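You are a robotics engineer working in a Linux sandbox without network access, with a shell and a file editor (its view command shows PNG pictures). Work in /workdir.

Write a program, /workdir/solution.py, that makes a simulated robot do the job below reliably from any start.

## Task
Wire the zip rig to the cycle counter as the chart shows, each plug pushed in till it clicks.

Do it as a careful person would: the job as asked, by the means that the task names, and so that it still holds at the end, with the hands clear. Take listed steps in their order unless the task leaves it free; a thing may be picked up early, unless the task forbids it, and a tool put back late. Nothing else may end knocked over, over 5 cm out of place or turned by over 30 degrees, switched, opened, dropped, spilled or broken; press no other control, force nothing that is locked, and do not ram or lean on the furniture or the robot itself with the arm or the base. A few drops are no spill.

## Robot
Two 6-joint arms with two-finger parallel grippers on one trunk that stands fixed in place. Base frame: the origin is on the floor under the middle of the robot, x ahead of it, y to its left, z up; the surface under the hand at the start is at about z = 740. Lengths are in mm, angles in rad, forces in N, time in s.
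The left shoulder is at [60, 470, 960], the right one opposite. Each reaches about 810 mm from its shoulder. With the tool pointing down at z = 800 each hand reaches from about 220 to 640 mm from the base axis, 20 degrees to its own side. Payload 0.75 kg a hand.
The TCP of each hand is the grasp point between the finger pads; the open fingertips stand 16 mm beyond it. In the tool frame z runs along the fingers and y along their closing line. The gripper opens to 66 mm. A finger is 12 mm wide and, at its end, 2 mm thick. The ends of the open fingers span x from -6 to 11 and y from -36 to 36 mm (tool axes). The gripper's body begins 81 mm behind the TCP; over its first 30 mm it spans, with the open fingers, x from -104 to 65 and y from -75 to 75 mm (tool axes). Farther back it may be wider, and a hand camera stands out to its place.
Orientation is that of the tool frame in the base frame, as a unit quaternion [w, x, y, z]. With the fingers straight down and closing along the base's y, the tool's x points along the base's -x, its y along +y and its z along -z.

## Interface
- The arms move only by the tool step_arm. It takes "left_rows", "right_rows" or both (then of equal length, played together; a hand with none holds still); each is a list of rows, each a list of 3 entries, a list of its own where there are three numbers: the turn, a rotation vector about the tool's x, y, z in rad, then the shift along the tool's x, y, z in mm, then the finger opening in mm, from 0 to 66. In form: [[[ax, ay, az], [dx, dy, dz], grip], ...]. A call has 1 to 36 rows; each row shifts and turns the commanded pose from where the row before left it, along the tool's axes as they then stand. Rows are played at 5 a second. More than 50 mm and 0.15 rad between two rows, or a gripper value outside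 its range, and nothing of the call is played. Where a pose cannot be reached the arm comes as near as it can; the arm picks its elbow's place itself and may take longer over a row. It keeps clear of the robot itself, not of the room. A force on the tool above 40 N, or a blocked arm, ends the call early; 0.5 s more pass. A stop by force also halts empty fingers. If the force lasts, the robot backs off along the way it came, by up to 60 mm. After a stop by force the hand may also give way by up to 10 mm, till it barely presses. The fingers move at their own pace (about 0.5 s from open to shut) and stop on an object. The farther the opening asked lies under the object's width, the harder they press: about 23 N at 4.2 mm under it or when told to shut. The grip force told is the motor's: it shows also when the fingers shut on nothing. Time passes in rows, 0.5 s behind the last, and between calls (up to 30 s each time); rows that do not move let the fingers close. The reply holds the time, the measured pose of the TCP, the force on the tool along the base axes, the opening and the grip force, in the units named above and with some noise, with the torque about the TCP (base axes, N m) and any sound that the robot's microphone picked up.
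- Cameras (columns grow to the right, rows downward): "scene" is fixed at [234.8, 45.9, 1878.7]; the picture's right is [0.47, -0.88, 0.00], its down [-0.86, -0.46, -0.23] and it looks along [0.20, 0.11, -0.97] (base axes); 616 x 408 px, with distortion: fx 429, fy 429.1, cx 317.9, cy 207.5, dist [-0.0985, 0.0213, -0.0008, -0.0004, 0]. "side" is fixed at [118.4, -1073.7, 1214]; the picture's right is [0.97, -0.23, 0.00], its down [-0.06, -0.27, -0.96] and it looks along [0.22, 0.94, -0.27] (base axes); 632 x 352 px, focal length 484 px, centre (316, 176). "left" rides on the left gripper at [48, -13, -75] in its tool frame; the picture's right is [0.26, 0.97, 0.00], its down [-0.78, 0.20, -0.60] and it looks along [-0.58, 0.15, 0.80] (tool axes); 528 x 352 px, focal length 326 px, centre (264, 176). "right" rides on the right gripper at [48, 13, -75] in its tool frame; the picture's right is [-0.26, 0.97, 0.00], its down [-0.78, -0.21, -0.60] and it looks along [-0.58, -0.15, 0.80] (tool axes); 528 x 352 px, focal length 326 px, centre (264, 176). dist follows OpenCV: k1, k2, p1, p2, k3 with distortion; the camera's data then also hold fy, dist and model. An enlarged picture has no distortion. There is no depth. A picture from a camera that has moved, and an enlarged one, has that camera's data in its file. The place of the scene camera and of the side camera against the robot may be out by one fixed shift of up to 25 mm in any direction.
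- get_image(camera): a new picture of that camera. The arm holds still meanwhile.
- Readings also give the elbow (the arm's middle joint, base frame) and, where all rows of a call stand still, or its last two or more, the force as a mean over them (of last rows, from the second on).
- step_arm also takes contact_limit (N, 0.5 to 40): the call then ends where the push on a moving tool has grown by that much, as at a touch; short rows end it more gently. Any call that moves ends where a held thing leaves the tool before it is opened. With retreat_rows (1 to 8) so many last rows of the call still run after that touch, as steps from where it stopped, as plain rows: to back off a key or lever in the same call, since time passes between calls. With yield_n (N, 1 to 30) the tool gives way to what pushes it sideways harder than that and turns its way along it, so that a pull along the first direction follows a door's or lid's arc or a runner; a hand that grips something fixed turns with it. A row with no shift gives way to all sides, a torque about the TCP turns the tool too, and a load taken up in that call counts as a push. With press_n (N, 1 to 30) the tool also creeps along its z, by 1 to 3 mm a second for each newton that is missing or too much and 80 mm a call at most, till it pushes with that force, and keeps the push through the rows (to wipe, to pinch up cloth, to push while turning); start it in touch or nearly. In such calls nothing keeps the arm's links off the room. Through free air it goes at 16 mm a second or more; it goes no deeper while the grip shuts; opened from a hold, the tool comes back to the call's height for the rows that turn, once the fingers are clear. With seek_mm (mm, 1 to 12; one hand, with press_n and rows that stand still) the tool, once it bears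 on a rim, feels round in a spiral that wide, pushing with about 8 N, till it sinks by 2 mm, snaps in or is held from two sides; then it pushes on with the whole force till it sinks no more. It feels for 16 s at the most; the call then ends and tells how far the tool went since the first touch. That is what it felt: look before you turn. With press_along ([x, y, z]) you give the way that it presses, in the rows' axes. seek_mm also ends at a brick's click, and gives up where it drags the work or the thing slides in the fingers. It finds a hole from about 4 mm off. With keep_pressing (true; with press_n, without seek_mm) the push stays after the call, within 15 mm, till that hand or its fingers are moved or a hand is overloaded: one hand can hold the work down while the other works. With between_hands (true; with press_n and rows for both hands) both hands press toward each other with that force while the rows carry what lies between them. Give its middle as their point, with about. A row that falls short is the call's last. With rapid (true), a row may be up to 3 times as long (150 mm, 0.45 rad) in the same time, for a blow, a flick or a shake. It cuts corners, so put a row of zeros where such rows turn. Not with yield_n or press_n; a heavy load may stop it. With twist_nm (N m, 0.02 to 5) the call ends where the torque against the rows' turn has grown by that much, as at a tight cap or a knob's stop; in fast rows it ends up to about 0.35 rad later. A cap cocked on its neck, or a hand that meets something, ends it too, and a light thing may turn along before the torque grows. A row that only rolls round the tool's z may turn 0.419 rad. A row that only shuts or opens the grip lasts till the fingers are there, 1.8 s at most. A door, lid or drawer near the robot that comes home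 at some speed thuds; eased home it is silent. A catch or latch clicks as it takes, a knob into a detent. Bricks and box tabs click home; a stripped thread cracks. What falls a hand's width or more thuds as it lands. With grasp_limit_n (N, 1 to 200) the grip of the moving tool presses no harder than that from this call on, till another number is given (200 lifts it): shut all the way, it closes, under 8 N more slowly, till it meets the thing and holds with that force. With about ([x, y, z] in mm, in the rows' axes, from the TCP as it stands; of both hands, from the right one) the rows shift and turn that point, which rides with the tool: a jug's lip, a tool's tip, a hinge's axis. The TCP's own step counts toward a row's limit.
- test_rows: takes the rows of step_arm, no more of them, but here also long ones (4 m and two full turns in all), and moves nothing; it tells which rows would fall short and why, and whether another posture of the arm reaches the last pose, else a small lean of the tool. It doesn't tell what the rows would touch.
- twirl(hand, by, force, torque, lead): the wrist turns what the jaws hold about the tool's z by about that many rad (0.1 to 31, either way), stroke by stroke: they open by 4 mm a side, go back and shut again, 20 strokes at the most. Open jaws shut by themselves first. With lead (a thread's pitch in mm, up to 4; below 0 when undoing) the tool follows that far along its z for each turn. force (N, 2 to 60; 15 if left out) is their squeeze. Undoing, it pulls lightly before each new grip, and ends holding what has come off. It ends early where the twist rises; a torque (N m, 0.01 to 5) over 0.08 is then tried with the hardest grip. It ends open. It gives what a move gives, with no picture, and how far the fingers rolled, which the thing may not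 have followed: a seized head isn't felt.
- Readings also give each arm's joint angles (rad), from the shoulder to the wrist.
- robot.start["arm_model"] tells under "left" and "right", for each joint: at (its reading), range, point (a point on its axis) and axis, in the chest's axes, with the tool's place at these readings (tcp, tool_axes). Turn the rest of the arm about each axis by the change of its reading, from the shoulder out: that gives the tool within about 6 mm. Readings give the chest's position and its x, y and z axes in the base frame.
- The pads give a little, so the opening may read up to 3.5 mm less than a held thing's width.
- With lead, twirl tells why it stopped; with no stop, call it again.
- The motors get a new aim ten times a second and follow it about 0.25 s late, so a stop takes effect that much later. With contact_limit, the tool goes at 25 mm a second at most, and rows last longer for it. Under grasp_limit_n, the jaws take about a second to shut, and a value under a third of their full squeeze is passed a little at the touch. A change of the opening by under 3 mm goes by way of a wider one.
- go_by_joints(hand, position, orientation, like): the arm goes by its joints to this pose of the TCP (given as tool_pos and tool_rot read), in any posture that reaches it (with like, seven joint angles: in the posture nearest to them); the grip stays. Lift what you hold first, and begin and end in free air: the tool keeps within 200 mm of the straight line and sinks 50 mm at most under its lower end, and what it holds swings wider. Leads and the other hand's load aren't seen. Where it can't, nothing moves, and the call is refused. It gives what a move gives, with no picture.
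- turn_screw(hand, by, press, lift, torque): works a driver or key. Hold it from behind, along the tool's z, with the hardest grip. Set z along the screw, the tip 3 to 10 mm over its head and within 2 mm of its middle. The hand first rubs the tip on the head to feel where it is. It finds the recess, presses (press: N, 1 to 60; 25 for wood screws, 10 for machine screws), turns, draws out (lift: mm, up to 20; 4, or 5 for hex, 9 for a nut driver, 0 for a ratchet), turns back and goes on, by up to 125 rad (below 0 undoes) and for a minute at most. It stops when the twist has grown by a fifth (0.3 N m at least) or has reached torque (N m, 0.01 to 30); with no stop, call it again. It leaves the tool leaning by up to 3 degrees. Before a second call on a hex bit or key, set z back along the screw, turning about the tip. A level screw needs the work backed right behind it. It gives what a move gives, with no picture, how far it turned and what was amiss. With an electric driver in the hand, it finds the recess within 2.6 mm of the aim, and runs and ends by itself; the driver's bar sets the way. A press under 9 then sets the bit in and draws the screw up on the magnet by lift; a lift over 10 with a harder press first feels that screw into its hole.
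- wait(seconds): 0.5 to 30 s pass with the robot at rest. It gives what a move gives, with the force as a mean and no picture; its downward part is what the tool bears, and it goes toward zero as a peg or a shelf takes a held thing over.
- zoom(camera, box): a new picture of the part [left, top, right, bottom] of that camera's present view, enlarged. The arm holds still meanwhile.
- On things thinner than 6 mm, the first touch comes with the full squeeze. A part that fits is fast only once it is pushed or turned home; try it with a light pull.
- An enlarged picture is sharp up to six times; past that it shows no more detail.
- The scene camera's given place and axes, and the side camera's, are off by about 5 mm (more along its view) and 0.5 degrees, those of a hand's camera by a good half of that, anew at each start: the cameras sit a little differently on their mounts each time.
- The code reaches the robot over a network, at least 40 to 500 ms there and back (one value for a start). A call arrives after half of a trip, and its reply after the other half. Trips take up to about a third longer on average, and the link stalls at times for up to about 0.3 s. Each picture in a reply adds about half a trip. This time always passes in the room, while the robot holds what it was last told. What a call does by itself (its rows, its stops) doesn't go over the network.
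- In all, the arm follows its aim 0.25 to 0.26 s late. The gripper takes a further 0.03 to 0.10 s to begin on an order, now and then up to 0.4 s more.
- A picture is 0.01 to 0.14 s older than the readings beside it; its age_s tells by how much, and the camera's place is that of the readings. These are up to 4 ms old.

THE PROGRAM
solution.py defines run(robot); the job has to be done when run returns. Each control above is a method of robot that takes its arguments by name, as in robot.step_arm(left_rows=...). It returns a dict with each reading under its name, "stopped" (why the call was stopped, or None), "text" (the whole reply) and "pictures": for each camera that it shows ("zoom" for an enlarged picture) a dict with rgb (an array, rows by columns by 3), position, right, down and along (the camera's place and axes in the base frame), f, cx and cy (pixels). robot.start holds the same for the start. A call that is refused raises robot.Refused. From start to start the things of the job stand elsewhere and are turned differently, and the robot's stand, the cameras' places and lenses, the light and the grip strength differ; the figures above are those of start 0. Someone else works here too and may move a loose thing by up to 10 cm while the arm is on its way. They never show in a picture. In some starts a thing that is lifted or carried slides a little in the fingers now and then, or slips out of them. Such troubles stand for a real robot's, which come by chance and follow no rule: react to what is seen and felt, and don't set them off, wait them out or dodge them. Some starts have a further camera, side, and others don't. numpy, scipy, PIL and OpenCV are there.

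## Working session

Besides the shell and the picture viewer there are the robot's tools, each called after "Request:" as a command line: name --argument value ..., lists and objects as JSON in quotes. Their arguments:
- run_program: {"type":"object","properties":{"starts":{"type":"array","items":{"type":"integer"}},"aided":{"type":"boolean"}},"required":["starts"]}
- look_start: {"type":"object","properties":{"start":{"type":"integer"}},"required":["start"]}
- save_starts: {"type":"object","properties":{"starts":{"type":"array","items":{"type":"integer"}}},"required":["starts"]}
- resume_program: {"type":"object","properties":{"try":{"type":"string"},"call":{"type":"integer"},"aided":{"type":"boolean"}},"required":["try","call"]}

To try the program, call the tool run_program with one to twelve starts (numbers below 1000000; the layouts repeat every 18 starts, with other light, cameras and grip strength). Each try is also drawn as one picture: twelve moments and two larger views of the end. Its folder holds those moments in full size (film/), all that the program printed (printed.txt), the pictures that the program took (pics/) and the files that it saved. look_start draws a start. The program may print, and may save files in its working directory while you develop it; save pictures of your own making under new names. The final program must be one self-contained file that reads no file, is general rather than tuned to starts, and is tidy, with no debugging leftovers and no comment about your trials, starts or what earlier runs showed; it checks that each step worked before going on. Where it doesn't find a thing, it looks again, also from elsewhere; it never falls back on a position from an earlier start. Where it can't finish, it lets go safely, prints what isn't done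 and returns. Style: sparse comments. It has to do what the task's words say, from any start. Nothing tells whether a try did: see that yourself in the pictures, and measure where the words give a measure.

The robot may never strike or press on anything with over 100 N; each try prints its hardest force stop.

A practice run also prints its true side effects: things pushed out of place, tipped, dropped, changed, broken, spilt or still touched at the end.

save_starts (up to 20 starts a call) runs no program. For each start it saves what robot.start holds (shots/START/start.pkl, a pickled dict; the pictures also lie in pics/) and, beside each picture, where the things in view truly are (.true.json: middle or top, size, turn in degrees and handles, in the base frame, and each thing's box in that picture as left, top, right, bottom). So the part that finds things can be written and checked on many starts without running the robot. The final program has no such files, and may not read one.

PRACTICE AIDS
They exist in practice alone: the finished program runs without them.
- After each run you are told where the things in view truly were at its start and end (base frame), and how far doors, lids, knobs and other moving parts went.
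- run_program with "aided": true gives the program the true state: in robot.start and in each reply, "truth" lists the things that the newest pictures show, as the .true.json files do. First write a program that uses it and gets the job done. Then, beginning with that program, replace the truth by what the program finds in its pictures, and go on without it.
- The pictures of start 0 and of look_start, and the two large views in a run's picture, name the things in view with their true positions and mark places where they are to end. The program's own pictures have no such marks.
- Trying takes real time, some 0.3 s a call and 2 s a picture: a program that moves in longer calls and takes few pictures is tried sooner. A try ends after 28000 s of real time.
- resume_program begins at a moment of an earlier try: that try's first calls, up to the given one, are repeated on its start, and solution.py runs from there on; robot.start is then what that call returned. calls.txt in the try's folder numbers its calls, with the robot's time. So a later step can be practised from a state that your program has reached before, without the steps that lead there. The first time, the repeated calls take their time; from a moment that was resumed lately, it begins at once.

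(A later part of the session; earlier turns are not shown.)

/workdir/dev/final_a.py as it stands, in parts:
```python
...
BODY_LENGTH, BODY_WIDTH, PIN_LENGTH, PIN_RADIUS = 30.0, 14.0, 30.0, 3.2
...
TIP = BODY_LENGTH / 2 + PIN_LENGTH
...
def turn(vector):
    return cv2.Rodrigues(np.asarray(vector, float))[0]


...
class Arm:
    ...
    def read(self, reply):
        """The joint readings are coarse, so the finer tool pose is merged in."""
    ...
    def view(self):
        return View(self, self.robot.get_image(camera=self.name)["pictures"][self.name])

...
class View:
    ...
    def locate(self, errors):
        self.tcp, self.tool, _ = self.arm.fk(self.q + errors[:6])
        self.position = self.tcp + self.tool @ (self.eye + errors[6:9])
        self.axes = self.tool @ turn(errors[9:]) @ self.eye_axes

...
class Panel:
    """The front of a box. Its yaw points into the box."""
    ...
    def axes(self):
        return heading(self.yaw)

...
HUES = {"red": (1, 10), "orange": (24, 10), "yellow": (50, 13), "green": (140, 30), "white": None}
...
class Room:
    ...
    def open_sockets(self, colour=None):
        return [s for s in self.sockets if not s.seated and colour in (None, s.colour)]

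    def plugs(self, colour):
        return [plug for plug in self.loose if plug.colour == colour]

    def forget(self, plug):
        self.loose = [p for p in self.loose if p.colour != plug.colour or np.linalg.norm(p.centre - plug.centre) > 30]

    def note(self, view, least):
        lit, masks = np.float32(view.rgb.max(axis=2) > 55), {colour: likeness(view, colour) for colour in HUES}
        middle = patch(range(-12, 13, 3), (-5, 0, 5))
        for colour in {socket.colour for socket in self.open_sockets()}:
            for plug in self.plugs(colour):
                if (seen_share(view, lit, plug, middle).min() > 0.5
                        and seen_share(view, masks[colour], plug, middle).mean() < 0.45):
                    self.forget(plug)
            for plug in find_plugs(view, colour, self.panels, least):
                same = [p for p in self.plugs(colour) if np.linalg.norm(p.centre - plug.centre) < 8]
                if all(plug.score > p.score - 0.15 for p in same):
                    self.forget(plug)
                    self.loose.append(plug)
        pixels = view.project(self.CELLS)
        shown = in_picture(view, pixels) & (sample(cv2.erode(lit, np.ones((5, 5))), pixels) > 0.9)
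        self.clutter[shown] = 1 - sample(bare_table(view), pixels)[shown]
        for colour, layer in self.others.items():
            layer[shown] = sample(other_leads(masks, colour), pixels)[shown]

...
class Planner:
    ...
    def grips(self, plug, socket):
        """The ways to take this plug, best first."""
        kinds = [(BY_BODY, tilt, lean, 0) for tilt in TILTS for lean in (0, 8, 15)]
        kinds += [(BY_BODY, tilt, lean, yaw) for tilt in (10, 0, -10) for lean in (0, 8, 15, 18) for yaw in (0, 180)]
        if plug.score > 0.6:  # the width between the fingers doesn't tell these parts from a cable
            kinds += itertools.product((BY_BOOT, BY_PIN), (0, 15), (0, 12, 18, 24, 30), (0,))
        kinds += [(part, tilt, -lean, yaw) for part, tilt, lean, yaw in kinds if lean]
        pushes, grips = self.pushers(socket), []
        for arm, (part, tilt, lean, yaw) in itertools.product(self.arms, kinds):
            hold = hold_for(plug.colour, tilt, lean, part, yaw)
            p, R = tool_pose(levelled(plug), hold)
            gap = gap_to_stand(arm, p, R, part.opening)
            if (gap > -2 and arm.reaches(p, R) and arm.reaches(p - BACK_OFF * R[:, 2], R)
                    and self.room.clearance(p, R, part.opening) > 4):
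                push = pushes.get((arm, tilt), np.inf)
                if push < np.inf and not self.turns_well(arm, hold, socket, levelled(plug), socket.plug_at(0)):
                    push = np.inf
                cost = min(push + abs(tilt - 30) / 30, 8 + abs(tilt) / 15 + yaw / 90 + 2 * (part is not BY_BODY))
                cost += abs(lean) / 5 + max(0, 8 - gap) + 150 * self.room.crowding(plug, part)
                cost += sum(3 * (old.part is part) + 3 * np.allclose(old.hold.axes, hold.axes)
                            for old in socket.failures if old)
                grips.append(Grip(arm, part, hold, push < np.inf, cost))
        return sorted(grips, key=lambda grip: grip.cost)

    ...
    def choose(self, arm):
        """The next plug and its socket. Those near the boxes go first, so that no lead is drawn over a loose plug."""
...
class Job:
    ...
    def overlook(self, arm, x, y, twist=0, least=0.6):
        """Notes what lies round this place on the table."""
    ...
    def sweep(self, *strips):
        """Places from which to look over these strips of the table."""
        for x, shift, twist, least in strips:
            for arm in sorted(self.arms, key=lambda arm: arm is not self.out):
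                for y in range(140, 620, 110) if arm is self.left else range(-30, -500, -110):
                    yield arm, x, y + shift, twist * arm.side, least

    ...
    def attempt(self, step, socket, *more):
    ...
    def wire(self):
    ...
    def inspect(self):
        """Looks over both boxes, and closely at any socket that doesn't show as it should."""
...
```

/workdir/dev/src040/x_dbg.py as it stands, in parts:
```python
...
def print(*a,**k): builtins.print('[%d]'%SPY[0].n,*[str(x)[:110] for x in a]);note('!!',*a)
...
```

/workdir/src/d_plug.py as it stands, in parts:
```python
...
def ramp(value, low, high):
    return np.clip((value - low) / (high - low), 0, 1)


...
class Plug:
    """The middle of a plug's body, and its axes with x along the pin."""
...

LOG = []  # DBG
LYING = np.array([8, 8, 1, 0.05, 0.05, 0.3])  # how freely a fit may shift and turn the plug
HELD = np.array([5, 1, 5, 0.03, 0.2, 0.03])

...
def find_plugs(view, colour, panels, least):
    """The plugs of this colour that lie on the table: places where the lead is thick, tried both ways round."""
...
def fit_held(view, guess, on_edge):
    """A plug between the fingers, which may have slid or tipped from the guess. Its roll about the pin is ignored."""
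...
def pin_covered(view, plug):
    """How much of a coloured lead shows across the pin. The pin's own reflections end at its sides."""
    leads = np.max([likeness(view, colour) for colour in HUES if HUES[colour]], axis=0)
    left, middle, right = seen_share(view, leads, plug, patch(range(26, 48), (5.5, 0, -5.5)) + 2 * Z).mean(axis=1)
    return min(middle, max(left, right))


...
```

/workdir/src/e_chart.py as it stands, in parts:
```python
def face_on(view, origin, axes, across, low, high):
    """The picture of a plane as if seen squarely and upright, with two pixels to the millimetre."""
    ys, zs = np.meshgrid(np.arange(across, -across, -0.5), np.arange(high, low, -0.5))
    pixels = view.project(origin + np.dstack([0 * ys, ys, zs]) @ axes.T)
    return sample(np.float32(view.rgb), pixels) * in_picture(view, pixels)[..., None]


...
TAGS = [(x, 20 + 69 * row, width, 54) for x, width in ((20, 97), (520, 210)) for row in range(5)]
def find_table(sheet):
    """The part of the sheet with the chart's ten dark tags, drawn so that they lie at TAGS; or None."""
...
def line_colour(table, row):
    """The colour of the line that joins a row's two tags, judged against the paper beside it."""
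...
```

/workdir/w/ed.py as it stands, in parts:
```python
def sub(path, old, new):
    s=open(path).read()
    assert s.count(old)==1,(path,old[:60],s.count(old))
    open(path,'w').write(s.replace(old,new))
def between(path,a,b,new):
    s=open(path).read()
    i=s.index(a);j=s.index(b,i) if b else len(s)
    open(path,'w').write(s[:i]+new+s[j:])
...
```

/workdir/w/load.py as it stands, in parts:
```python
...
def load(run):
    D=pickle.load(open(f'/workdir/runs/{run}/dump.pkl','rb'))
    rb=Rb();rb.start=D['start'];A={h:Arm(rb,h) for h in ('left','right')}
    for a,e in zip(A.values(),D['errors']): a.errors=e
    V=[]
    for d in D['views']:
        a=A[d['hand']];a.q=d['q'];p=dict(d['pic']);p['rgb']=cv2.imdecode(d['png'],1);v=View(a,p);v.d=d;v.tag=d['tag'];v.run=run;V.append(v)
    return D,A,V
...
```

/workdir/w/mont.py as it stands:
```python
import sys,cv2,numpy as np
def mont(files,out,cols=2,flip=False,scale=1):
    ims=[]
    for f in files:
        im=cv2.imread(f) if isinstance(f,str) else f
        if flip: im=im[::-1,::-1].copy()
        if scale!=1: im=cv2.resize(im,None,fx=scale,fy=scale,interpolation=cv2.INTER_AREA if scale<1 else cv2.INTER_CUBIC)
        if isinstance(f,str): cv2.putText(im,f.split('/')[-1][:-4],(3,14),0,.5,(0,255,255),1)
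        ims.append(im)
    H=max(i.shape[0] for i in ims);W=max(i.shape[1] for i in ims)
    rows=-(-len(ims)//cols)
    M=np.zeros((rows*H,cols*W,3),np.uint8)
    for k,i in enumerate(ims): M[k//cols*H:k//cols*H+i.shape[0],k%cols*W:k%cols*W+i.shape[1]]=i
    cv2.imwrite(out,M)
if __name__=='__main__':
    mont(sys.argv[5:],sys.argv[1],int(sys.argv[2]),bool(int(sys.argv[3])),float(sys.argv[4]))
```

```bash
cd /workdir && cat src/j_job.py src/k_run.py src/x_dbg.py mk.sh mkfinal.py
```

```text
class Job:
    SEARCH = ((285, 55, 0, 0.6), (470, 0, 0, 0.6), (380, 30, -25, 0.55),
              (285, -20, 10, 0.45), (450, 55, 20, 0.45), (540, 0, 0, 0.5))

    def __init__(self, robot):
        self.troubles = Trouble, robot.Refused, np.linalg.LinAlgError, cv2.error
        self.arms = self.left, self.right = Arm(robot, "left"), Arm(robot, "right")
        self.survey = Survey(self.arms)
        self.room = Room(self.survey.panels)
        self.planner = Planner(self.arms, self.room)
        self.out = self.grip = self.held = None

    @contextmanager
    def going_on(self, during):
        try:
            yield
        except self.troubles as trouble:
            print(f"{during}: {trouble}")

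    # Moving about

    def park(self, arm):
        p, R = np.array([280.0, 420 * arm.side, 1010]), attitude(0)
        for _ in range(3):
            with self.going_on("Parking"):
                a, Ra = arm.pose()
                if a[2] < 900 and (path := self.planner.route(arm, p, R)):
                    arm.follow(path)
                elif a[2] < 900:
                    arm.move([np.clip(a[0], 280, 420), a[1], 930], Ra)
                else:
                    arm.crook()
                return arm.swing(arm.ik(p, R))
        raise Trouble(f"the {arm.name} hand doesn't get back to its side")

    def use(self, arm):
        """Only one arm is over the table at a time."""
        if self.out not in (None, arm):
            self.park(self.out)
        self.out = arm
        if not arm.in_step:
            self.park(arm)

    def travel(self, arm, p, R, hold=None):
        path = self.planner.route(arm, p, R, hold)
        if path is None:
            raise Trouble(f"the {arm.name} hand has no clear way")
        arm.follow(path)

    def visit(self, arm, poses):
        """A picture from the first of these poses that the arm gets to, or None."""
        for p, R in poses:
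            if arm.reaches(p, R) and p[2] > 810:
                with self.going_on("On the way to a look"):
                    self.use(arm)
                    if path := self.planner.route(arm, p, R):
                        arm.follow(path)
                        arm.grip(66)
                        return arm.view()
        return None

    # Looking

    def sight_sockets(self, arm, target, distance, inward, pitch, roll):
        view = self.visit(arm, [arm.viewpoint(np.array(target), distance, -inward * arm.side, pitch, roll * arm.side)])
        if view:
            self.survey.add(view)

    def find_panels(self):
        panels = self.survey.panels
        for (x, pitch), y in itertools.product(((570, 27), (570, 40), (510, 33)),
                                               (335, 25, 260, 100, 410, -50, 180, -130)):
            if len(panels) < 2 and not any(abs(panel.y - y) < 130 for panel in panels):
                self.sight_sockets(self.left, (x, y, SOCKET_Z), 350, 0, pitch, 0)
        if len(panels) != 2:
            raise Trouble("the two rows of sockets weren't found")
        panels.sort(key=lambda panel: -panel.y)

    def calibrate(self, arm):
        """Sights the sockets from many sides, which shows how the arm and its camera are out."""
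        left_box, right_box = self.survey.panels
        for way in ((250, -25, 35, 0), (250, 15, 25, 12), (280, 0, 35, 0),
                    (290, -15, 25, 0), (300, 30, 40, 0), (320, 20, 30, 0)):
            if arm is self.left and self.survey.count(arm, left_box) < 3:
                self.sight_sockets(arm, left_box.middle, *way)
        for way in ((340, 0, 25, 0), (340, 15, 40, 12), (340, 30, 45, 0), (340, 30, 17, -12), (250, 45, 17, 0),
                    (250, 45, 40, -12), (250, 15, 25, -12), (250, 0, 17, 12), (300, -25, 35, 0)):
            self.sight_sockets(arm, right_box.middle, *way)
        for way in itertools.product((300, 380), (10, 35, -10), (22, 33), (0,)):
            if self.survey.count(arm, right_box) < 5:
                self.sight_sockets(arm, right_box.middle, *way)
        note("sightings", arm.name, self.survey.count(arm, left_box), self.survey.count(arm, right_box))  # DBG
        if self.survey.count(arm) < 3:
            raise Trouble(f"the {arm.name} camera doesn't show the sockets")

    def read_chart(self):
        panels, labels = self.survey.panels, socket_labels(self.survey)
        middle = (panels[0].middle + panels[1].middle) / 2 + [150, 0, 170]
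        for arm, shift, inward in itertools.product((self.right, self.left), (0, 70, -70), (20, 0)):
            target, yaw = middle + shift * Y, -inward * arm.side
            view = self.visit(arm, [arm.viewpoint(target, distance, yaw, pitch, aside=(0.24, 0.13))
                                    for distance in (500, 470, 440) for pitch in (5, 15)])
            colours = view and read_chart(view, panels, labels)
            note("chart", arm.name, shift, inward, bool(view), colours)  # DBG
            if colours:
                self.room.sockets = [Socket(panels[i // 5], i % 5, 1 if i < 5 else -1, colour)
                                     for i, colour in enumerate(colours)]
                return
        raise Trouble("the chart couldn't be read")

    def overlook(self, arm, x, y, twist=0, least=0.6):
        """Notes what lies round this place on the table."""
        sight = unit(np.array([0, 0, 16]) - arm.eye)
        target = np.array([max(x, 285), y, TABLE])
        turns = [attitude(twist - yaw * arm.side, tilt) for yaw in (15, 45) for tilt in (-22, -8, 8)]
        view = self.visit(arm, [(target - R @ (arm.eye + far * sight), R) for R in turns for far in (350, 290)])
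        if view:
            self.room.note(view, least)

    def sweep(self, *strips):
        """Places from which to look over these strips of the table."""
        for x, shift, twist, least in strips:
            for arm in sorted(self.arms, key=lambda arm: arm is not self.out):
                for y in range(140, 620, 110) if arm is self.left else range(-30, -500, -110):
                    yield arm, x, y + shift, twist * arm.side, least

    def see_hold(self, arm, hold, socket):
        """How the plug really sits in the fingers, and how far the socket lies from where it was taken to be."""
        guess = in_room(hold, *arm.pose())
        view = arm.close_view(np.r_[guess.centre + BOOT @ guess.axes.T, socket.mouth + RING @ socket.panel.axes.T])
        plug = fit_held(view, guess, on_edge=arm.width > BODY_WIDTH + 1.7)
        if plug.score < 0.45:
            raise Trouble("it isn't seen in the fingers")
        note("covered", pin_covered(view, plug))  # DBG
        if pin_covered(view, plug) > 0.35 and len(socket.failures) < 4:
            raise Trouble("a lead hangs over its pin")
        offset = ring_offset(view, socket.mouth, socket.panel.axes, plug)
        note("hold", plug.score, guess.axes.T @ (plug.centre - guess.centre), np.degrees(turn_vector(guess.axes.T @ plug.axes)), "ring", offset)  # DBG
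        return in_tool(plug, view.tcp, view.tool), offset

    # Handling

    def approach(self, plug, socket):
        """Brings a hand over the plug. Returns its grip, and the spot to lay the plug on if it must be regripped."""
        for grip in self.planner.grips(plug, socket)[:20]:
            spot = None if grip.direct else self.planner.free_spot(grip.arm, levelled(plug), grip.hold, socket)
            if grip.direct or spot:
                self.use(grip.arm)
                grip.arm.grip(grip.part.opening)
                p, R = tool_pose(levelled(plug), grip.hold)
                if path := self.planner.route(grip.arm, p - BACK_OFF * R[:, 2], R, then=[(p, R)]):
                    grip.arm.follow(path)
                    return grip, spot
        raise Trouble("no hand gets to it")

    def grasp(self, grip, plug):
        arm = grip.arm
        arm.grip(BY_BODY.opening)
        view = arm.view()
        seen = fit_plug(view, likeness(view, plug.colour), plug, LYING * [1, 1, 2, 5, 2, 1], (8, 6, 4, 2, 1, 0.6))
        self.room.forget(plug)
        note("pre", seen.score, seen.centre, seen.centre - plug.centre, seen.yaw - plug.yaw)  # DBG
        if seen.score < (min(0.55, plug.score - 0.1) if grip.part is BY_BODY else 0.55):
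            raise Trouble("it isn't where it was seen")
        self.take(arm, *tool_pose(levelled(seen), grip.hold), grip.part, seen.on_edge and grip.part is BY_BODY)
        self.held = grip.hold
        return levelled(seen)

    def take(self, arm, p, R, part, on_edge):
        arm.grip(part.opening)
        arm.move(p - 20 * R[:, 2], R, step=10, within=1.5, tries=3)
        note("gap", gap_to_stand(arm, p, R, arm.opening))  # DBG
        arm.follow(arm.line(arm.q, arm.ik(p, R), 6), learn=False)
        note("down", R.T @ (arm.pose()[0] - p), arm.force)  # DBG
        if np.linalg.norm(arm.pose()[0] - p) > 6:
            raise Trouble("the fingers didn't get down beside it")
        arm.grip(0)
        note("width", arm.width)  # DBG
        if not -3.5 < arm.width - part.width < (6 if on_edge else 1.7):
            raise Trouble("the fingers didn't close on it alone")

    def lift(self, arm, plug, tangled):
        """Draws the plug out from under whatever is over it, and up."""
        p, R = tool_pose(plug, self.held)

        def room_above(back):
            return min(8, *(self.room.clearance(p - back * X + rise * Z, R, arm.width, self.held)
                            for rise in range(20, 80, 8)))

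        behind = p - 50 * plug.axes[:, 0] + Z
        if (tangled and arm.reaches(behind, R) and gap_to_stand(arm, behind, R, arm.width) > 4
                and self.room.clearance(behind, R, arm.width, self.held) > 4):
            note("slide")  # DBG
            p = behind
            arm.move(p, R, step=10)
        back = max((0, 25, 50, 75), key=room_above)
        if back:
            note("back", back)  # DBG
            arm.move(p - back * X + 4 * Z, R, step=12)
        arm.move(p - back * X + 35 * Z, R, step=12)

    def let_go(self, arm):
        """Opens a little, and draws the fingers back along their length."""
        if arm.opening == 0:
            arm.grip(arm.width + 7)
        self.held = None
        p, R = arm.pose()
        arm.move(p - BACK_OFF * R[:, 2], R, step=10)

    def lay_down(self, arm, spot):
        p, R = tool_pose(spot, self.held)
        self.travel(arm, p + 25 * Z, R, self.held)
        arm.move(p + 15 * Z, R, step=10, within=2, tries=3)
        arm.follow(arm.line(arm.q, arm.ik(p + 1.5 * Z, R), 6), learn=False)
        note("laid", arm.pose()[0] - p, arm.width, arm.force)  # DBG
        self.let_go(arm)
        self.room.loose.append(spot)

    def lower(self, arm):
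        """Brings the held plug down to the table where it is, so that it doesn't fall when let go."""
        p, R = arm.pose()
        plug = in_room(self.held, p, R)
        lowest = np.r_[p + fingers(arm.width) @ R.T, plug.centre + np.r_[BODY, PIN] @ plug.axes.T][:, 2].min()
        low = p - max(0, lowest - TABLE - 3) * Z
        if (arm.at_ease(arm.ik(low, R), 0.3) and gap_to_stand(arm, low, R, arm.width) > 0
                and self.room.clearance(low, R, arm.width, self.held) > 2):
            arm.move(low, R, step=10)

    def stand_off(self, arm, socket):
        """Brings the held plug before its socket, rolled as suits the arm."""
        for spare in (1, 0.6, 0.3):
            cost, socket.roll = self.planner.best_push(arm, self.held, socket, spare)
            if cost < np.inf:
                note("roll", socket.roll, cost, spare)  # DBG
                return self.travel(arm, *tool_pose(socket.plug_at(Push.STAND_OFF, socket.roll), self.held), self.held)
        raise Trouble("it sits badly in the fingers")

    def plug_in(self, arm, socket):
        self.held = squared(self.held)
        self.stand_off(arm, socket)
        for _ in range(2):
            self.held, offset = self.see_hold(arm, self.held, socket)
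            if self.planner.push_cost(arm, self.held, socket, socket.roll, spare=0.3) == np.inf:
                self.stand_off(arm, socket)
                self.held, offset = self.see_hold(arm, self.held, socket)
            socket.push = Push(arm, self.held, socket, offset)
            socket.push.line_up()
            if self.push_home(socket):
                return
        raise Trouble("it doesn't click in")

    def push_home(self, socket):
        """A plug is let go only once it has clicked. Otherwise it is drawn out again."""
        push, arm = socket.push, socket.push.arm
        socket.seated = push.drive()
        if socket.seated:
            self.let_go(arm)
            p, R = arm.pose()
            arm.move(p + 20 * Z, R)
        else:
            push.withdraw()
        return socket.seated

    def recover(self, socket):
        """Sets down what is held, takes the hand off the table and looks what lies there."""
        arm = self.out
        plug = self.held and in_room(self.held, *arm.pose())
        socket.doubtful = (bool(plug and socket.push)
                           and socket.panel.depth(plug.centre + TIP * plug.axes[:, 0]) > Push.ENTERED)
        with self.going_on("Laying it down"):
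            if plug and arm.width > 2 and not socket.doubtful:
                if spot := self.planner.free_spot(arm, plug, self.held, socket):
                    self.lay_down(arm, spot)
        with self.going_on("Lowering it"):
            if self.held and arm.width > 2 and not socket.doubtful:
                self.lower(arm)
        x, y, z = arm.pose()[0]
        with self.going_on("Letting go"):
            if arm.opening == 0 or z < 800:
                self.let_go(arm)
        self.overlook(arm, min(x, socket.panel.x - 90), y)

    def serve(self, socket, plug):
        self.overlook(self.left if plug.centre[1] > 60 else self.right, plug.centre[0] - 30, plug.centre[1])
        near = [p for p in self.room.plugs(plug.colour) if np.linalg.norm(p.centre - plug.centre) < 150]
        if not near:
            return
        plug = max(near, key=lambda p: p.score)
        self.grip, spot = self.approach(plug, socket)
        grip = self.grip  # DBG
        note("grip", grip.arm.name, grip.part.at, np.degrees([np.arctan2(grip.hold.axes[2, 0], -grip.hold.axes[0, 0]), np.arcsin(grip.hold.axes[1, 2])]), grip.direct, grip.cost, "clutter", self.room.crowding(plug, grip.part), self.room.overlaid(plug))  # DBG
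        arm, tangled = self.grip.arm, self.room.overlaid(plug) or len(socket.failures) % 2
        self.lift(arm, self.grasp(self.grip, plug), tangled)
        if spot:
            note("spot", spot.centre, spot.yaw)  # DBG
            self.lay_down(arm, spot)
            socket.failures = [None] * len(socket.failures)
        else:
            self.plug_in(arm, socket)

    def revisit(self, socket):
        """Looks closely at a socket. A plug that sticks in it but isn't home is taken and pushed again."""
        push, arm = socket.push, socket.push.arm
        p, R = push.pose(PIN_LENGTH - 5)
        note("revisit", socket.index, socket.colour)  # DBG
        self.use(arm)
        arm.grip(BY_BODY.opening)
        self.travel(arm, p - BACK_OFF * R[:, 2], R)
        plug = socket.find_plug(arm.view())
        socket.seated = bool(plug) and socket.depth(plug) > (26 if socket.seated else 28)
        if plug and not socket.seated:
            self.take(arm, *push.pose(socket.depth(plug)), BY_BODY, on_edge=True)
            self.held = push.hold
            if not self.push_home(socket):
                self.plug_in(arm, socket)

    def attempt(self, step, socket, *more):
        self.grip, socket.doubtful = None, False
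        try:
            step(socket, *more)
        except self.troubles as trouble:
            print(f"{socket.colour} plug: {trouble}")
            socket.failures.append(self.grip)
            self.recover(socket)

    # The job

    def wire(self):
        search = self.sweep(*self.SEARCH)
        while self.room.open_sockets():
            if pair := self.planner.choose(self.out):
                plug, socket = pair
                socket.tries += 1
                note("==", socket.index, socket.colour, plug.centre, round(plug.yaw), socket.mouth)  # DBG
                self.attempt(self.serve, socket, plug)
                for _ in range(2):
                    if socket.doubtful:
                        self.attempt(self.revisit, socket)
                if socket.seated:
                    search = self.sweep(*self.SEARCH)
                elif socket.tries in (4, 7):
                    for place in self.sweep((350, 0, 15, 0.6)):
                        self.overlook(*place)
            elif place := next(search, None):
                self.overlook(*place)
            else:
                break

    def inspect(self):
        """Looks over both boxes, and closely at any socket that doesn't show as it should."""
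        for arm, panel in zip(self.arms, self.room.panels):
            view = self.visit(arm, [arm.viewpoint(panel.middle - 20 * X, distance, -inward * arm.side, 50)
                                    for inward in (0, 20, 35) for distance in (260, 300)])
            for socket in self.room.sockets:
                if view and socket.panel is panel and socket.push:
                    plug = socket.find_plug(view)
                    if not (socket.seated and plug and socket.depth(plug) > 26.5):
                        self.attempt(self.revisit, socket)

    def work(self):
        for arm in (self.right, self.left):
            self.park(arm)
        self.find_panels()
        for arm in self.arms:
            self.calibrate(arm)
        self.read_chart()
        for place in self.sweep((285, 0, 0, 0.6)):
            self.overlook(*place)
        note([(p.colour, p.centre.round().tolist(), round(p.yaw), round(p.score, 2)) for p in self.room.loose], self.survey.panels)  # DBG
        for _ in range(3):
            self.wire()
            self.inspect()
            if not self.room.open_sockets():
                break

    def run(self):
        with self.going_on("Stopped"):
            self.work()
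        with self.going_on("At the end"):
            if self.out:
                self.out.grip(max(self.out.opening, BY_BODY.opening))
                self.park(self.out)
        for socket in self.room.open_sockets():
            box = "left" if socket.side > 0 else "right"
            print(f"Not done: no {socket.colour} plug in socket {socket.index + 1} from the left on the {box} box.")
        if not self.room.sockets:
            print("Not done: no lead is plugged in.")
        elif not self.room.open_sockets():
            print("All ten plugs are home.")


def run(robot):
    Job(robot).run()


import pickle,time,traceback
np.set_printoptions(precision=1,suppress=True,linewidth=170)
SPY=[]
import builtins
LOGF=open('log.txt','w')
def note(*a): builtins.print('[%d]'%SPY[0].n,*[round(float(x),2) if isinstance(x,(float,np.floating)) else x for x in a],file=LOGF,flush=True)
def print(*a,**k): builtins.print('[%d]'%SPY[0].n,*[str(x)[:110] for x in a]);note('!!',*a)
class Spy:
    def __init__(s,robot):
        s.robot=robot;s.start=robot.start;s.Refused=robot.Refused;s.truth=robot.start.get('truth');s.n=0;s.t=0;s.last=robot.start;SPY[:]=[s]
    def __getattr__(s,name):
        f=getattr(s.robot,name)
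        def g(**kw):
            r=f(**kw);s.n+=1;s.last=r;s.t=r.get('time_s',s.t)
            if name=='step_arm':
                ex=[l for l in r['text'].split('\n') if not l.startswith(('left_','right_','chest','time_s','left joints','right joints','stops so far'))]
                if ex: note('  >>',' | '.join(ex))
            if r.get('truth'): s.truth=r['truth']
            return r
        return g
    def plugs(s,c=None): return [(t['name'][:-5],np.array(t['centre']),(t['yaw']+270)%360-180,t['tilt']) for t in (s.truth or []) if t['name'].endswith('plug') and c in (None,t['name'][:-5])]
VIEWS=[]
def _wrap(name):
    f=getattr(Arm,name)
    def g(self,*a):
        v=f(self,*a);r=self.robot.last
        import sys
        fr=sys._getframe(1);tag=fr.f_code.co_name
        if tag=='visit': tag=fr.f_back.f_code.co_name
        loc={k:dict(vars(x)) for k,x in fr.f_locals.items() if isinstance(x,Plug)}
        if 'socket' in fr.f_locals: loc['mouth']=fr.f_locals['socket'].mouth;loc['roll']=fr.f_locals['socket'].roll
        pic=dict(list(r['pictures'].values())[0]);png=cv2.imencode('.png',pic.pop('rgb'))[1]
        VIEWS.append(dict(n=self.robot.n,hand=self.name,q=v.q,pic=pic,png=png,truth=self.robot.plugs(),errors=self.errors.copy(),tag=tag,width=self.width,loc=loc))
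        return v
    setattr(Arm,name,g)
_wrap('view');_wrap('close_view')
def run(robot):
    robot=Spy(robot);job=Job(robot)
    try: job.run()
    except Exception: builtins.print(traceback.format_exc());note(traceback.format_exc())
    print('seated',[s.seated for s in job.room.sockets],'cpu',time.process_time())
    pickle.dump(dict(views=VIEWS,start=dict(robot.start),errors=[a.errors for a in job.arms],panels=[(p.x,p.y,p.yaw) for p in job.survey.panels],clutter=job.room.clutter,sockets=[(s.colour,s.roll,s.seated) for s in job.room.sockets]),open('dump.pkl','wb'))
cd /workdir; cat src/[a-j]_*.py src/x_dbg.py > solution.py; python3 -m py_compile solution.py
import glob,re,ast
text='\n\n\n'.join(open(f).read().strip('\n') for f in sorted(glob.glob('/workdir/src/[a-k]_*.py')))
text='\n'.join(l for l in text.split('\n') if not l.endswith('# DBG'))+'\n'
text=re.sub(r'\n{4,}','\n\n\n',text)
open('/workdir/solution.py','w').write(text)
tree=ast.parse(text)
loads={n.id for n in ast.walk(tree) if isinstance(n,ast.Name) and isinstance(n.ctx,ast.Load)}|{n.attr for n in ast.walk(tree) if isinstance(n,ast.Attribute) and isinstance(n.ctx,ast.Load)}
defs={n.name for n in ast.walk(tree) if isinstance(n,(ast.FunctionDef,ast.ClassDef))}|{n.id for n in ast.walk(tree) if isinstance(n,ast.Name) and isinstance(n.ctx,ast.Store)}|{n.attr for n in ast.walk(tree) if isinstance(n,ast.Attribute) and isinstance(n.ctx,ast.Store)}|{(a.asname or a.name) for n in ast.walk(tree) if isinstance(n,(ast.Import,ast.ImportFrom)) for a in n.names}
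args={n.arg for n in ast.walk(tree) if isinstance(n,ast.arg)}
import builtins
print('unused',sorted(defs-loads))
print('undefined',sorted({n.id for n in ast.walk(tree) if isinstance(n,ast.Name) and isinstance(n.ctx,ast.Load)}-defs-args-set(dir(builtins))-{h.name for h in ast.walk(tree) if isinstance(h,ast.ExceptHandler)}))
for f in ast.walk(tree):
    if isinstance(f,ast.FunctionDef):
        L={n.id for n in ast.walk(f) if isinstance(n,ast.Name) and isinstance(n.ctx,ast.Load)}
        S={n.id for n in ast.walk(f) if isinstance(n,ast.Name) and isinstance(n.ctx,ast.Store)}|{a.arg for a in f.args.args}
        if S-L-{'_','self'}: print(' local unused',f.name,S-L-{'_','self'})
print(text.count('\n'),'lines; long:',[(i+1,len(l)) for i,l in enumerate(text.split('\n')) if len(l)>120])
```

```bash
cd /workdir && cat w/ed.py w/load.py w/brief.sh w/sv.py | head -80; ls runs/*/dump.pkl | wc -l; ls runs/*/dump.pkl | tr '\n' ' '
```

```text
def sub(path, old, new):
    s=open(path).read()
    assert s.count(old)==1,(path,old[:60],s.count(old))
    open(path,'w').write(s.replace(old,new))
def between(path,a,b,new):
    s=open(path).read()
    i=s.index(a);j=s.index(b,i) if b else len(s)
    open(path,'w').write(s[:i]+new+s[j:])
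a,b,c,d,e,g,h,p,j,x=['/workdir/src/'+n+'.py' for n in 'a_geom b_arm c_panel d_plug e_chart g_room h_push i_plan j_job x_dbg'.split()]
import pickle,glob,sys
def source(*names):
    return ''.join(open(f).read() for n in names for f in sorted(glob.glob(f'/workdir/src/{n}_*.py')))
exec(source(*'abcdefghij'))
sys.path.insert(0,'/workdir/w')
from mont import mont
np.set_printoptions(precision=2,suppress=True,linewidth=200)
class Rb: pass
def load(run):
    D=pickle.load(open(f'/workdir/runs/{run}/dump.pkl','rb'))
    rb=Rb();rb.start=D['start'];A={h:Arm(rb,h) for h in ('left','right')}
    for a,e in zip(A.values(),D['errors']): a.errors=e
    V=[]
    for d in D['views']:
        a=A[d['hand']];a.q=d['q'];p=dict(d['pic']);p['rgb']=cv2.imdecode(d['png'],1);v=View(a,p);v.d=d;v.tag=d['tag'];v.run=run;V.append(v)
    return D,A,V
def bgr(v): return v.rgb[...,::-1].copy()
def note(*a): pass
grep -v "  aim\|ready\|in socket\|>> heard: snap\( | stops.*\)\?$\|>> stops so far\|\] gap\|\] down\|\] roll\|\] width\|covered 0.0" "$1/log.txt" | sed 's/np.float64//g' | cut -c1-${2:-170}
exec(open('/workdir/w/load.py').read())
D,A,V=load(sys.argv[1]);lo,hi=int(sys.argv[2]),int(sys.argv[3]);ims=[]
for v in V:
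    if lo<=v.d['n']<=hi:
        im=cv2.rotate(bgr(v),cv2.ROTATE_180);cv2.putText(im,'%d %s'%(v.d['n'],v.tag),(3,16),0,.6,(0,255,255),2);ims.append(im)
        if len(sys.argv)>4: print(v.d['n'],[(c,np.round(p).tolist(),round(y),t) for c,p,y,t in v.d['truth'] if c==sys.argv[4]],'tcp',v.tcp,'w',v.d['width'])
mont(ims,'w/m.png',3)
83
runs/014_start10/dump.pkl runs/018_start1/dump.pkl runs/018_start12/dump.pkl runs/018_start6/dump.pkl runs/020_start0/dump.pkl runs/020_start1/dump.pkl runs/020_start6/dump.pkl runs/024_start1/dump.pkl runs/024_start10/dump.pkl runs/024_start13/dump.pkl runs/024_start16/dump.pkl runs/025_start11/dump.pkl runs/025_start12/dump.pkl runs/025_start14/dump.pkl runs/025_start15/dump.pkl runs/025_start2/dump.pkl runs/025_start3/dump.pkl runs/025_start4/dump.pkl runs/025_start5/dump.pkl runs/025_start6/dump.pkl runs/025_start7/dump.pkl runs/025_start8/dump.pkl runs/025_start9/dump.pkl runs/026_start0/dump.pkl runs/026_start10/dump.pkl runs/026_start12/dump.pkl runs/026_start17/dump.pkl runs/026_start2/dump.pkl runs/026_start7/dump.pkl runs/027_start3/dump.pkl runs/027_start7/dump.pkl runs/028_start3/dump.pkl runs/028_start7/dump.pkl runs/029_start100/dump.pkl runs/029_start102/dump.pkl runs/029_start103/dump.pkl runs/029_start107/dump.pkl runs/029_start109/dump.pkl runs/029_start111/dump.pkl runs/029_start113/dump.pkl runs/029_start116/dump.pkl runs/029_start118/dump.pkl runs/029_start122/dump.pkl runs/029_start125/dump.pkl runs/029_start132/dump.pkl runs/030_start107/dump.pkl runs/030_start113/dump.pkl runs/030_start118/dump.pkl runs/031_start100/dump.pkl runs/031_start102/dump.pkl runs/031_start107/dump.pkl runs/031_start111/dump.pkl runs/031_start113/dump.pkl runs/031_start116/dump.pkl runs/031_start118/dump.pkl runs/031_start122/dump.pkl runs/031_start125/dump.pkl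 runs/031_start132/dump.pkl runs/032_start144/dump.pkl runs/032_start145/dump.pkl runs/032_start146/dump.pkl runs/032_start147/dump.pkl runs/032_start148/dump.pkl runs/032_start149/dump.pkl runs/032_start150/dump.pkl runs/032_start151/dump.pkl runs/032_start152/dump.pkl runs/032_start153/dump.pkl runs/032_start154/dump.pkl runs/032_start155/dump.pkl runs/038_start146/dump.pkl runs/038_start152/dump.pkl runs/038_start156/dump.pkl runs/038_start157/dump.pkl runs/038_start158/dump.pkl runs/038_start159/dump.pkl runs/038_start160/dump.pkl runs/038_start161/dump.pkl runs/038_start162/dump.pkl runs/038_start163/dump.pkl runs/038_start165/dump.pkl runs/038_start166/dump.pkl runs/041_start223/dump.pkl 
```

```bash
cd /workdir && cat > w/c1.py <<'E'
exec(open('/workdir/w/load.py').read())
OLD={"red": (1, 10), "orange": (24, 10), "yellow": (50, 13), "green": (140, 30), "white": None}
new_like=likeness
def old_like(view,colour):
    rgb = cv2.GaussianBlur(np.float32(view.rgb), (0, 0), 0.7)
    hue, saturation, value = cv2.split(cv2.cvtColor(rgb, cv2.COLOR_RGB2HSV))
    if OLD[colour] is None: return new_like(view,colour)
    middle, width = OLD[colour]
    off = abs((hue - middle + 180) % 360 - 180)
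    return ramp(off, 1.25 * width, 0.9 * width) * ramp(saturation, 0.2, 0.42) * ramp(value, 25, 50)
res=[]
for f in sorted(glob.glob('runs/03[128]*/dump.pkl'))+['runs/041_start223/dump.pkl']:
    run=f.split('/')[1]
    D,A,V=load(run)
    for v in V:
        if v.tag=='see_hold' and 'guess' in v.d['loc']:
            v.locate(v.d['errors'])
            g=Plug(**v.d['loc']['guess'])
            out=[]
            for L in (old_like,new_like):
                likeness=L
                p=fit_held(v,g,v.d['width']>BODY_WIDTH+1.7)
                out.append((p,pin_covered(v,p)))
            (p0,c0),(p1,c1)=out
            tip=lambda p:p.centre+TIP*p.axes[:,0]
            res.append((run,v.d['n'],g.colour,p0.score,p1.score,c0,c1,np.linalg.norm(tip(p0)-tip(p1))))
pickle.dump(res,open('w/c1.pkl','wb'))
print(len(res))
for col in HUES:
    r=np.array([x[3:] for x in res if x[2]==col]);print(col,len(r),r.mean(0),'max dtip',r[:,4].max(),'min score',r[:,:2].min(0))
for x in res:
    if x[6]>0.15 or x[5]>0.15 or x[7]>0.6: print(x[:3],np.array(x[3:]))
E
time timeout 570 python3 w/c1.py
```

```text
355
red 70 [0.86 0.93 0.   0.   0.6 ] max dtip 6.048126177244254 min score [0.66 0.73]
orange 71 [0.93 0.93 0.01 0.01 0.  ] max dtip 0.0 min score [0.56 0.56]
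yellow 69 [0.92 0.95 0.   0.   0.36] max dtip 1.4583587616067473 min score [0.73 0.75]
green 69 [0.91 0.91 0.01 0.01 0.19] max dtip 0.8130526016348731 min score [0.65 0.66]
white 76 [0.78 0.78 0.   0.   0.  ] max dtip 0.0 min score [0.35 0.35]
('031_start100', 227, 'red') [0.72 0.88 0.   0.   0.79]
('031_start100', 269, 'yellow') [0.9  0.92 0.   0.   0.67]
('031_start102', 377, 'red') [0.81 0.84 0.   0.   0.87]
('031_start102', 489, 'yellow') [0.91 0.94 0.   0.   0.81]
('031_start111', 194, 'red') [0.74 0.88 0.   0.   1.65]
('031_start113', 247, 'red') [0.82 0.96 0.   0.   0.75]
('031_start118', 249, 'red') [0.66 0.78 0.   0.   6.05]
('031_start118', 264, 'red') [0.66 0.8  0.   0.   0.87]
('031_start122', 256, 'red') [0.8  1.   0.   0.   0.83]
('031_start125', 237, 'red') [0.82 0.97 0.   0.   0.66]
('031_start125', 376, 'green') [0.93 0.94 0.   0.   0.81]
('031_start125', 457, 'yellow') [0.94 0.93 0.   0.   1.45]
('031_start132', 387, 'red') [0.83 0.86 0.1  0.11 0.99]
('031_start132', 472, 'yellow') [0.8  0.85 0.   0.   1.17]
('032_start147', 198, 'red') [0.89 0.91 0.   0.   0.7 ]
('032_start150', 427, 'yellow') [0.89 0.91 0.   0.   0.68]
('032_start151', 146, 'green') [0.93 0.94 0.   0.   0.75]
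('032_start151', 223, 'red') [0.88 0.97 0.   0.   1.29]
('032_start151', 474, 'yellow') [0.75 0.98 0.   0.   1.45]
('032_start152', 510, 'yellow') [0.97 0.98 0.   0.   1.21]
('032_start152', 721, 'white') [0.74 0.74 0.36 0.36 0.  ]
('032_start153', 279, 'red') [0.86 0.87 0.   0.   0.71]
('032_start155', 223, 'red') [0.79 0.95 0.   0.   1.  ]
('032_start155', 475, 'yellow') [0.88 0.89 0.   0.   0.65]
('038_start156', 406, 'green') [0.81 0.82 0.24 0.23 0.09]
('038_start156', 409, 'green') [0.92 0.93 0.31 0.3  0.04]
('038_start157', 479, 'red') [0.93 0.97 0.   0.   0.61]
('038_start158', 280, 'red') [0.97 0.99 0.   0.   0.76]
('038_start158', 509, 'red') [0.99 0.99 0.   0.   0.84]
('038_start159', 197, 'red') [0.79 0.92 0.   0.   1.23]
('038_start159', 402, 'yellow') [0.92 0.97 0.   0.   1.14]
('038_start159', 440, 'red') [0.87 0.94 0.   0.   0.75]
('038_start160', 275, 'red') [0.68 0.94 0.   0.   0.87]
('038_start161', 207, 'red') [0.83 0.88 0.   0.   1.66]
('038_start161', 501, 'red') [0.83 0.9  0.   0.   0.78]
('038_start162', 150, 'red') [0.81 0.99 0.   0.   0.67]
('038_start162', 269, 'yellow') [0.93 0.94 0.   0.   1.46]
('038_start163', 439, 'red') [0.72 0.9  0.   0.   1.24]
('038_start165', 201, 'red') [0.72 0.86 0.   0.   0.82]
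('038_start165', 497, 'red') [0.88 1.   0.   0.   0.62]
('038_start166', 208, 'red') [0.81 0.95 0.   0.   1.43]
('038_start166', 285, 'orange') [0.66 0.66 0.28 0.28 0.  ]
('038_start166', 301, 'orange') [0.7  0.7  0.18 0.18 0.  ]
('038_start166', 372, 'yellow') [0.73 0.75 0.   0.   0.64]
('038_start166', 413, 'red') [0.7  0.74 0.   0.   0.75]
('041_start223', 396, 'yellow') [0.86 0.9  0.   0.   1.03]
real	2m31.886s
user	2m31.654s
sys	0m1.200s
```

```bash
cd /workdir && cat > w/c2.py <<'E'
exec(open('/workdir/w/c1.py').read().split('res=[]')[0])
res=[]
for f in sorted(glob.glob('runs/03[128]*/dump.pkl'))+['runs/041_start223/dump.pkl']:
    run=f.split('/')[1]
    D,A,V=load(run)
    for v in V:
        if v.tag=='see_hold' and 'guess' in v.d['loc']:
            v.locate(v.d['errors'])
            g=Plug(**v.d['loc']['guess'])
            T=[t for t in v.d['truth'] if t[0]==g.colour and np.linalg.norm(t[1]-g.centre)<30]
            if not T: continue
            out=[]
            for L in (old_like,new_like):
                likeness=L
                p=fit_held(v,g,v.d['width']>BODY_WIDTH+1.7)
                out.append(np.r_[p.centre-T[0][1],p.yaw-T[0][2],np.degrees(np.arcsin(p.axes[2,0])),p.score])
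            res.append((run,v.d['n'],g.colour,v.arm.name,*out))
pickle.dump(res,open('w/c2.pkl','wb'))
E
time timeout 570 python3 w/c2.py && cat > w/c3.py <<'E'
import pickle,numpy as np
np.set_printoptions(precision=2,suppress=True,linewidth=200)
R=pickle.load(open('w/c2.pkl','rb'))
for col in ('red','yellow','green','orange','white'):
    for k,name in ((4,'old'),(5,'new')):
        d=[]
        for r in R:
            if r[2]==col:
                ref=[s[k] for s in R if s[0]==r[0] and s[3]==r[3] and s[2] in('orange','green','white') and s is not r]
                if len(ref)>=2: d.append((r[k]-np.median(ref,0))*[1,1 if r[3]=='left' else -1,1,1,1,1])
        d=np.array(d);print(col,name,len(d),np.median(d,0),np.median(abs(d-np.median(d,0)),0)*1.48)
for r in R:
    if r[0]=='031_start118' and r[2]=='red': print(r)
E
python3 w/c3.py
```

```text
red old 70 [-0.01  0.18 -0.4   0.14  0.1  -0.03] [1.59 0.54 0.59 0.52 1.58 0.1 ]
red new 70 [-0.26  0.04 -0.19  0.13 -0.27  0.02] [1.06 0.48 0.64 0.53 1.38 0.07]
yellow old 69 [-0.36 -0.05  0.08  0.11 -0.34  0.03] [1.46 0.49 0.69 0.55 1.1  0.07]
yellow new 69 [-0.39 -0.07  0.23  0.15 -0.38  0.04] [1.42 0.54 0.81 0.52 1.15 0.06]
green old 56 [ 0.14 -0.03 -0.07 -0.12 -0.07  0.05] [0.81 0.46 0.65 0.44 1.06 0.09]
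green new 56 [ 0.11 -0.01 -0.01 -0.09 -0.08  0.05] [0.82 0.42 0.65 0.45 1.01 0.08]
orange old 60 [ 0.38  0.03  0.01  0.12 -0.19  0.08] [0.83 0.46 0.54 0.5  1.11 0.07]
orange new 60 [ 0.3   0.02  0.03  0.13 -0.14  0.08] [0.76 0.46 0.51 0.52 1.24 0.07]
white old 76 [-0.6  -0.02  0.14 -0.03  0.09 -0.12] [1.01 0.46 0.82 0.47 1.2  0.14]
white new 76 [-0.61 -0.03  0.12 -0.01 -0.04 -0.12] [1.02 0.45 0.8  0.49 1.21 0.13]
('031_start118', 249, 'red', 'right', array([-5.59, -0.65, -0.43, -2.62, -5.44,  0.66]), array([-9.11, -0.46,  0.06, -1.47,  0.25,  0.78]))
('031_start118', 264, 'red', 'right', array([-8.89, -0.72, -1.81, -0.07,  7.04,  0.66]), array([-9.66, -0.57, -1.52, -0.23,  7.15,  0.8 ]))
('031_start118', 458, 'red', 'left', array([-18.21,   1.44,  -1.74,   1.26,   3.81,   0.87]), array([-18.27,   1.4 ,  -1.78,   0.96,   4.22,   0.97]))
real	2m48.920s
user	2m47.142s
sys	0m0.695s
```

```bash
cd /workdir && cat > w/c4.py <<'E'
exec(open('/workdir/w/load.py').read())
H=[]
for f in sorted(glob.glob('runs/0[234]*/dump.pkl')):
    run=f.split('/')[1]
    try: D,A,V=load(run)
    except Exception as e: continue
    panels=[Panel(*p) for p in D['panels']]
    for v in V:
        if v.tag=='read_chart':
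            foot = (panels[0].middle + panels[1].middle) / 2 + 130 * panels[0].axes[:, 0]
            table = find_table(face_on(v, foot, panels[0].axes @ turn(0.14 * Y), 330, 0, 380))
            if table is None: print(run,'no table');continue
            hs=[]
            for row in range(5):
                (x, y, w, h), end = TAGS[row], TAGS[row + 5][0]
                ink, paper = (np.median(table[y + drop, x + w:end], axis=0) for drop in (h // 2, h + 4))
                hue, s, _ = cv2.cvtColor(np.float32([[ink / (paper + 1)]]), cv2.COLOR_RGB2HSV)[0, 0]
                hs+= [(hue+60)%360-60,s]
            cols=[line_colour(table,r) for r in range(5)]
            if cols!=['red','yellow','green','white','orange']: print(run,cols)
            else: H.append(hs)
H=np.array(H);print(len(H));print(H.min(0));print(H.max(0))
E
time timeout 570 python3 w/c4.py
```

```text
84
[ -0.27   0.64  45.85   0.69 139.87   0.53 218.29   0.03  21.38   0.72]
[  1.6    0.69  47.39   0.77 144.86   0.61 232.11   0.05  23.85   0.78]
real	1m29.010s
user	1m32.985s
sys	0m3.783s
```

```bash
cd /workdir && python3 - <<'E'
exec(open('w/ed.py').read())
sub(g,'''    def forget(self, plug):''','''    def missing(self, *colours):
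        """How many plugs, of these colours or of all, are neither seated nor known to lie somewhere."""
        return sum(max(0, len(self.open_sockets(colour)) - len(self.plugs(colour))) for colour in colours or HUES)

    def forget(self, plug):''')
sub(g,'''find_plugs(view, colour, self.panels, least):''','''find_plugs(view, colour, self.panels, least if self.missing(colour) else CLEAR):''')
sub(d,'''LOG = []  # DBG
''','''LOG = []  # DBG
CLEAR = 0.6  # the score of a plug that is seen beyond doubt
''')
sub(p,"if plug.score > 0.6:","if plug.score > CLEAR:")
sub(j,'''    SEARCH = ((285, 55, 0, 0.6), (470, 0, 0, 0.6), (380, 30, -25, 0.55),''','''    SEARCH = ((470, 0, 0, CLEAR), (285, 55, 0, CLEAR), (380, 30, -25, 0.55),''')
sub(j,"twist=0, least=0.6):","twist=0, least=CLEAR):")
sub(j,"self.sweep((350, 0, 15, 0.6))","self.sweep((350, 0, 15, CLEAR))")
sub(j,"self.sweep((285, 0, 0, 0.6))","self.sweep((285, 0, 0, CLEAR))")
between(j,"    def wire(self):","    def inspect(self):",'''    def wire(self):
        """A plug that has gone missing is sought first, lest other leads come to lie over it."""
        search, given_up = self.sweep(*self.SEARCH), 0
        while self.room.open_sockets():
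            pair = self.planner.choose(self.out)
            if (not pair or self.room.missing() > given_up) and (place := next(search, None)):
                note("search", self.room.missing(), place[1:])  # DBG
                self.overlook(*place)
                continue
            if not pair:
                break
            (plug, socket), given_up = pair, self.room.missing()
            socket.tries += 1
            note("==", socket.index, socket.colour, plug.centre, round(plug.yaw), socket.mouth)  # DBG
            self.attempt(self.serve, socket, plug)
            for _ in range(2):
                if socket.doubtful:
                    self.attempt(self.revisit, socket)
            if socket.seated:
                search = self.sweep(*self.SEARCH)
            elif socket.tries in (4, 7):
                for place in self.sweep((350, 0, 15, CLEAR)):
                    self.overlook(*place)

''')
E
grep -n "0\.6)" src/*.py; python3 mkfinal.py
```

```text
src/d_plug.py:225:        fit = fit_plug(view, mask, start, spread, (5, 3, 2, 1, 0.6, 0.6))
src/d_plug.py:247:                                 np.array([0.05, 3, 3, 1e-3, 1e-3, 1e-3]), [RING], covers, (3, 2, 1, 0.6))
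src/g_room.py:38:        fits = [fit_plug(view, mask, self.plug_at(depth, self.roll + roll), spread, (5, 3, 2, 1, 0.6))
src/j_job.py:162:        seen = fit_plug(view, likeness(view, plug.colour), plug, LYING * [1, 1, 2, 5, 2, 1], (8, 6, 4, 2, 1, 0.6))
unused ['_', '__init__']
undefined []
1525 lines; long: []
```

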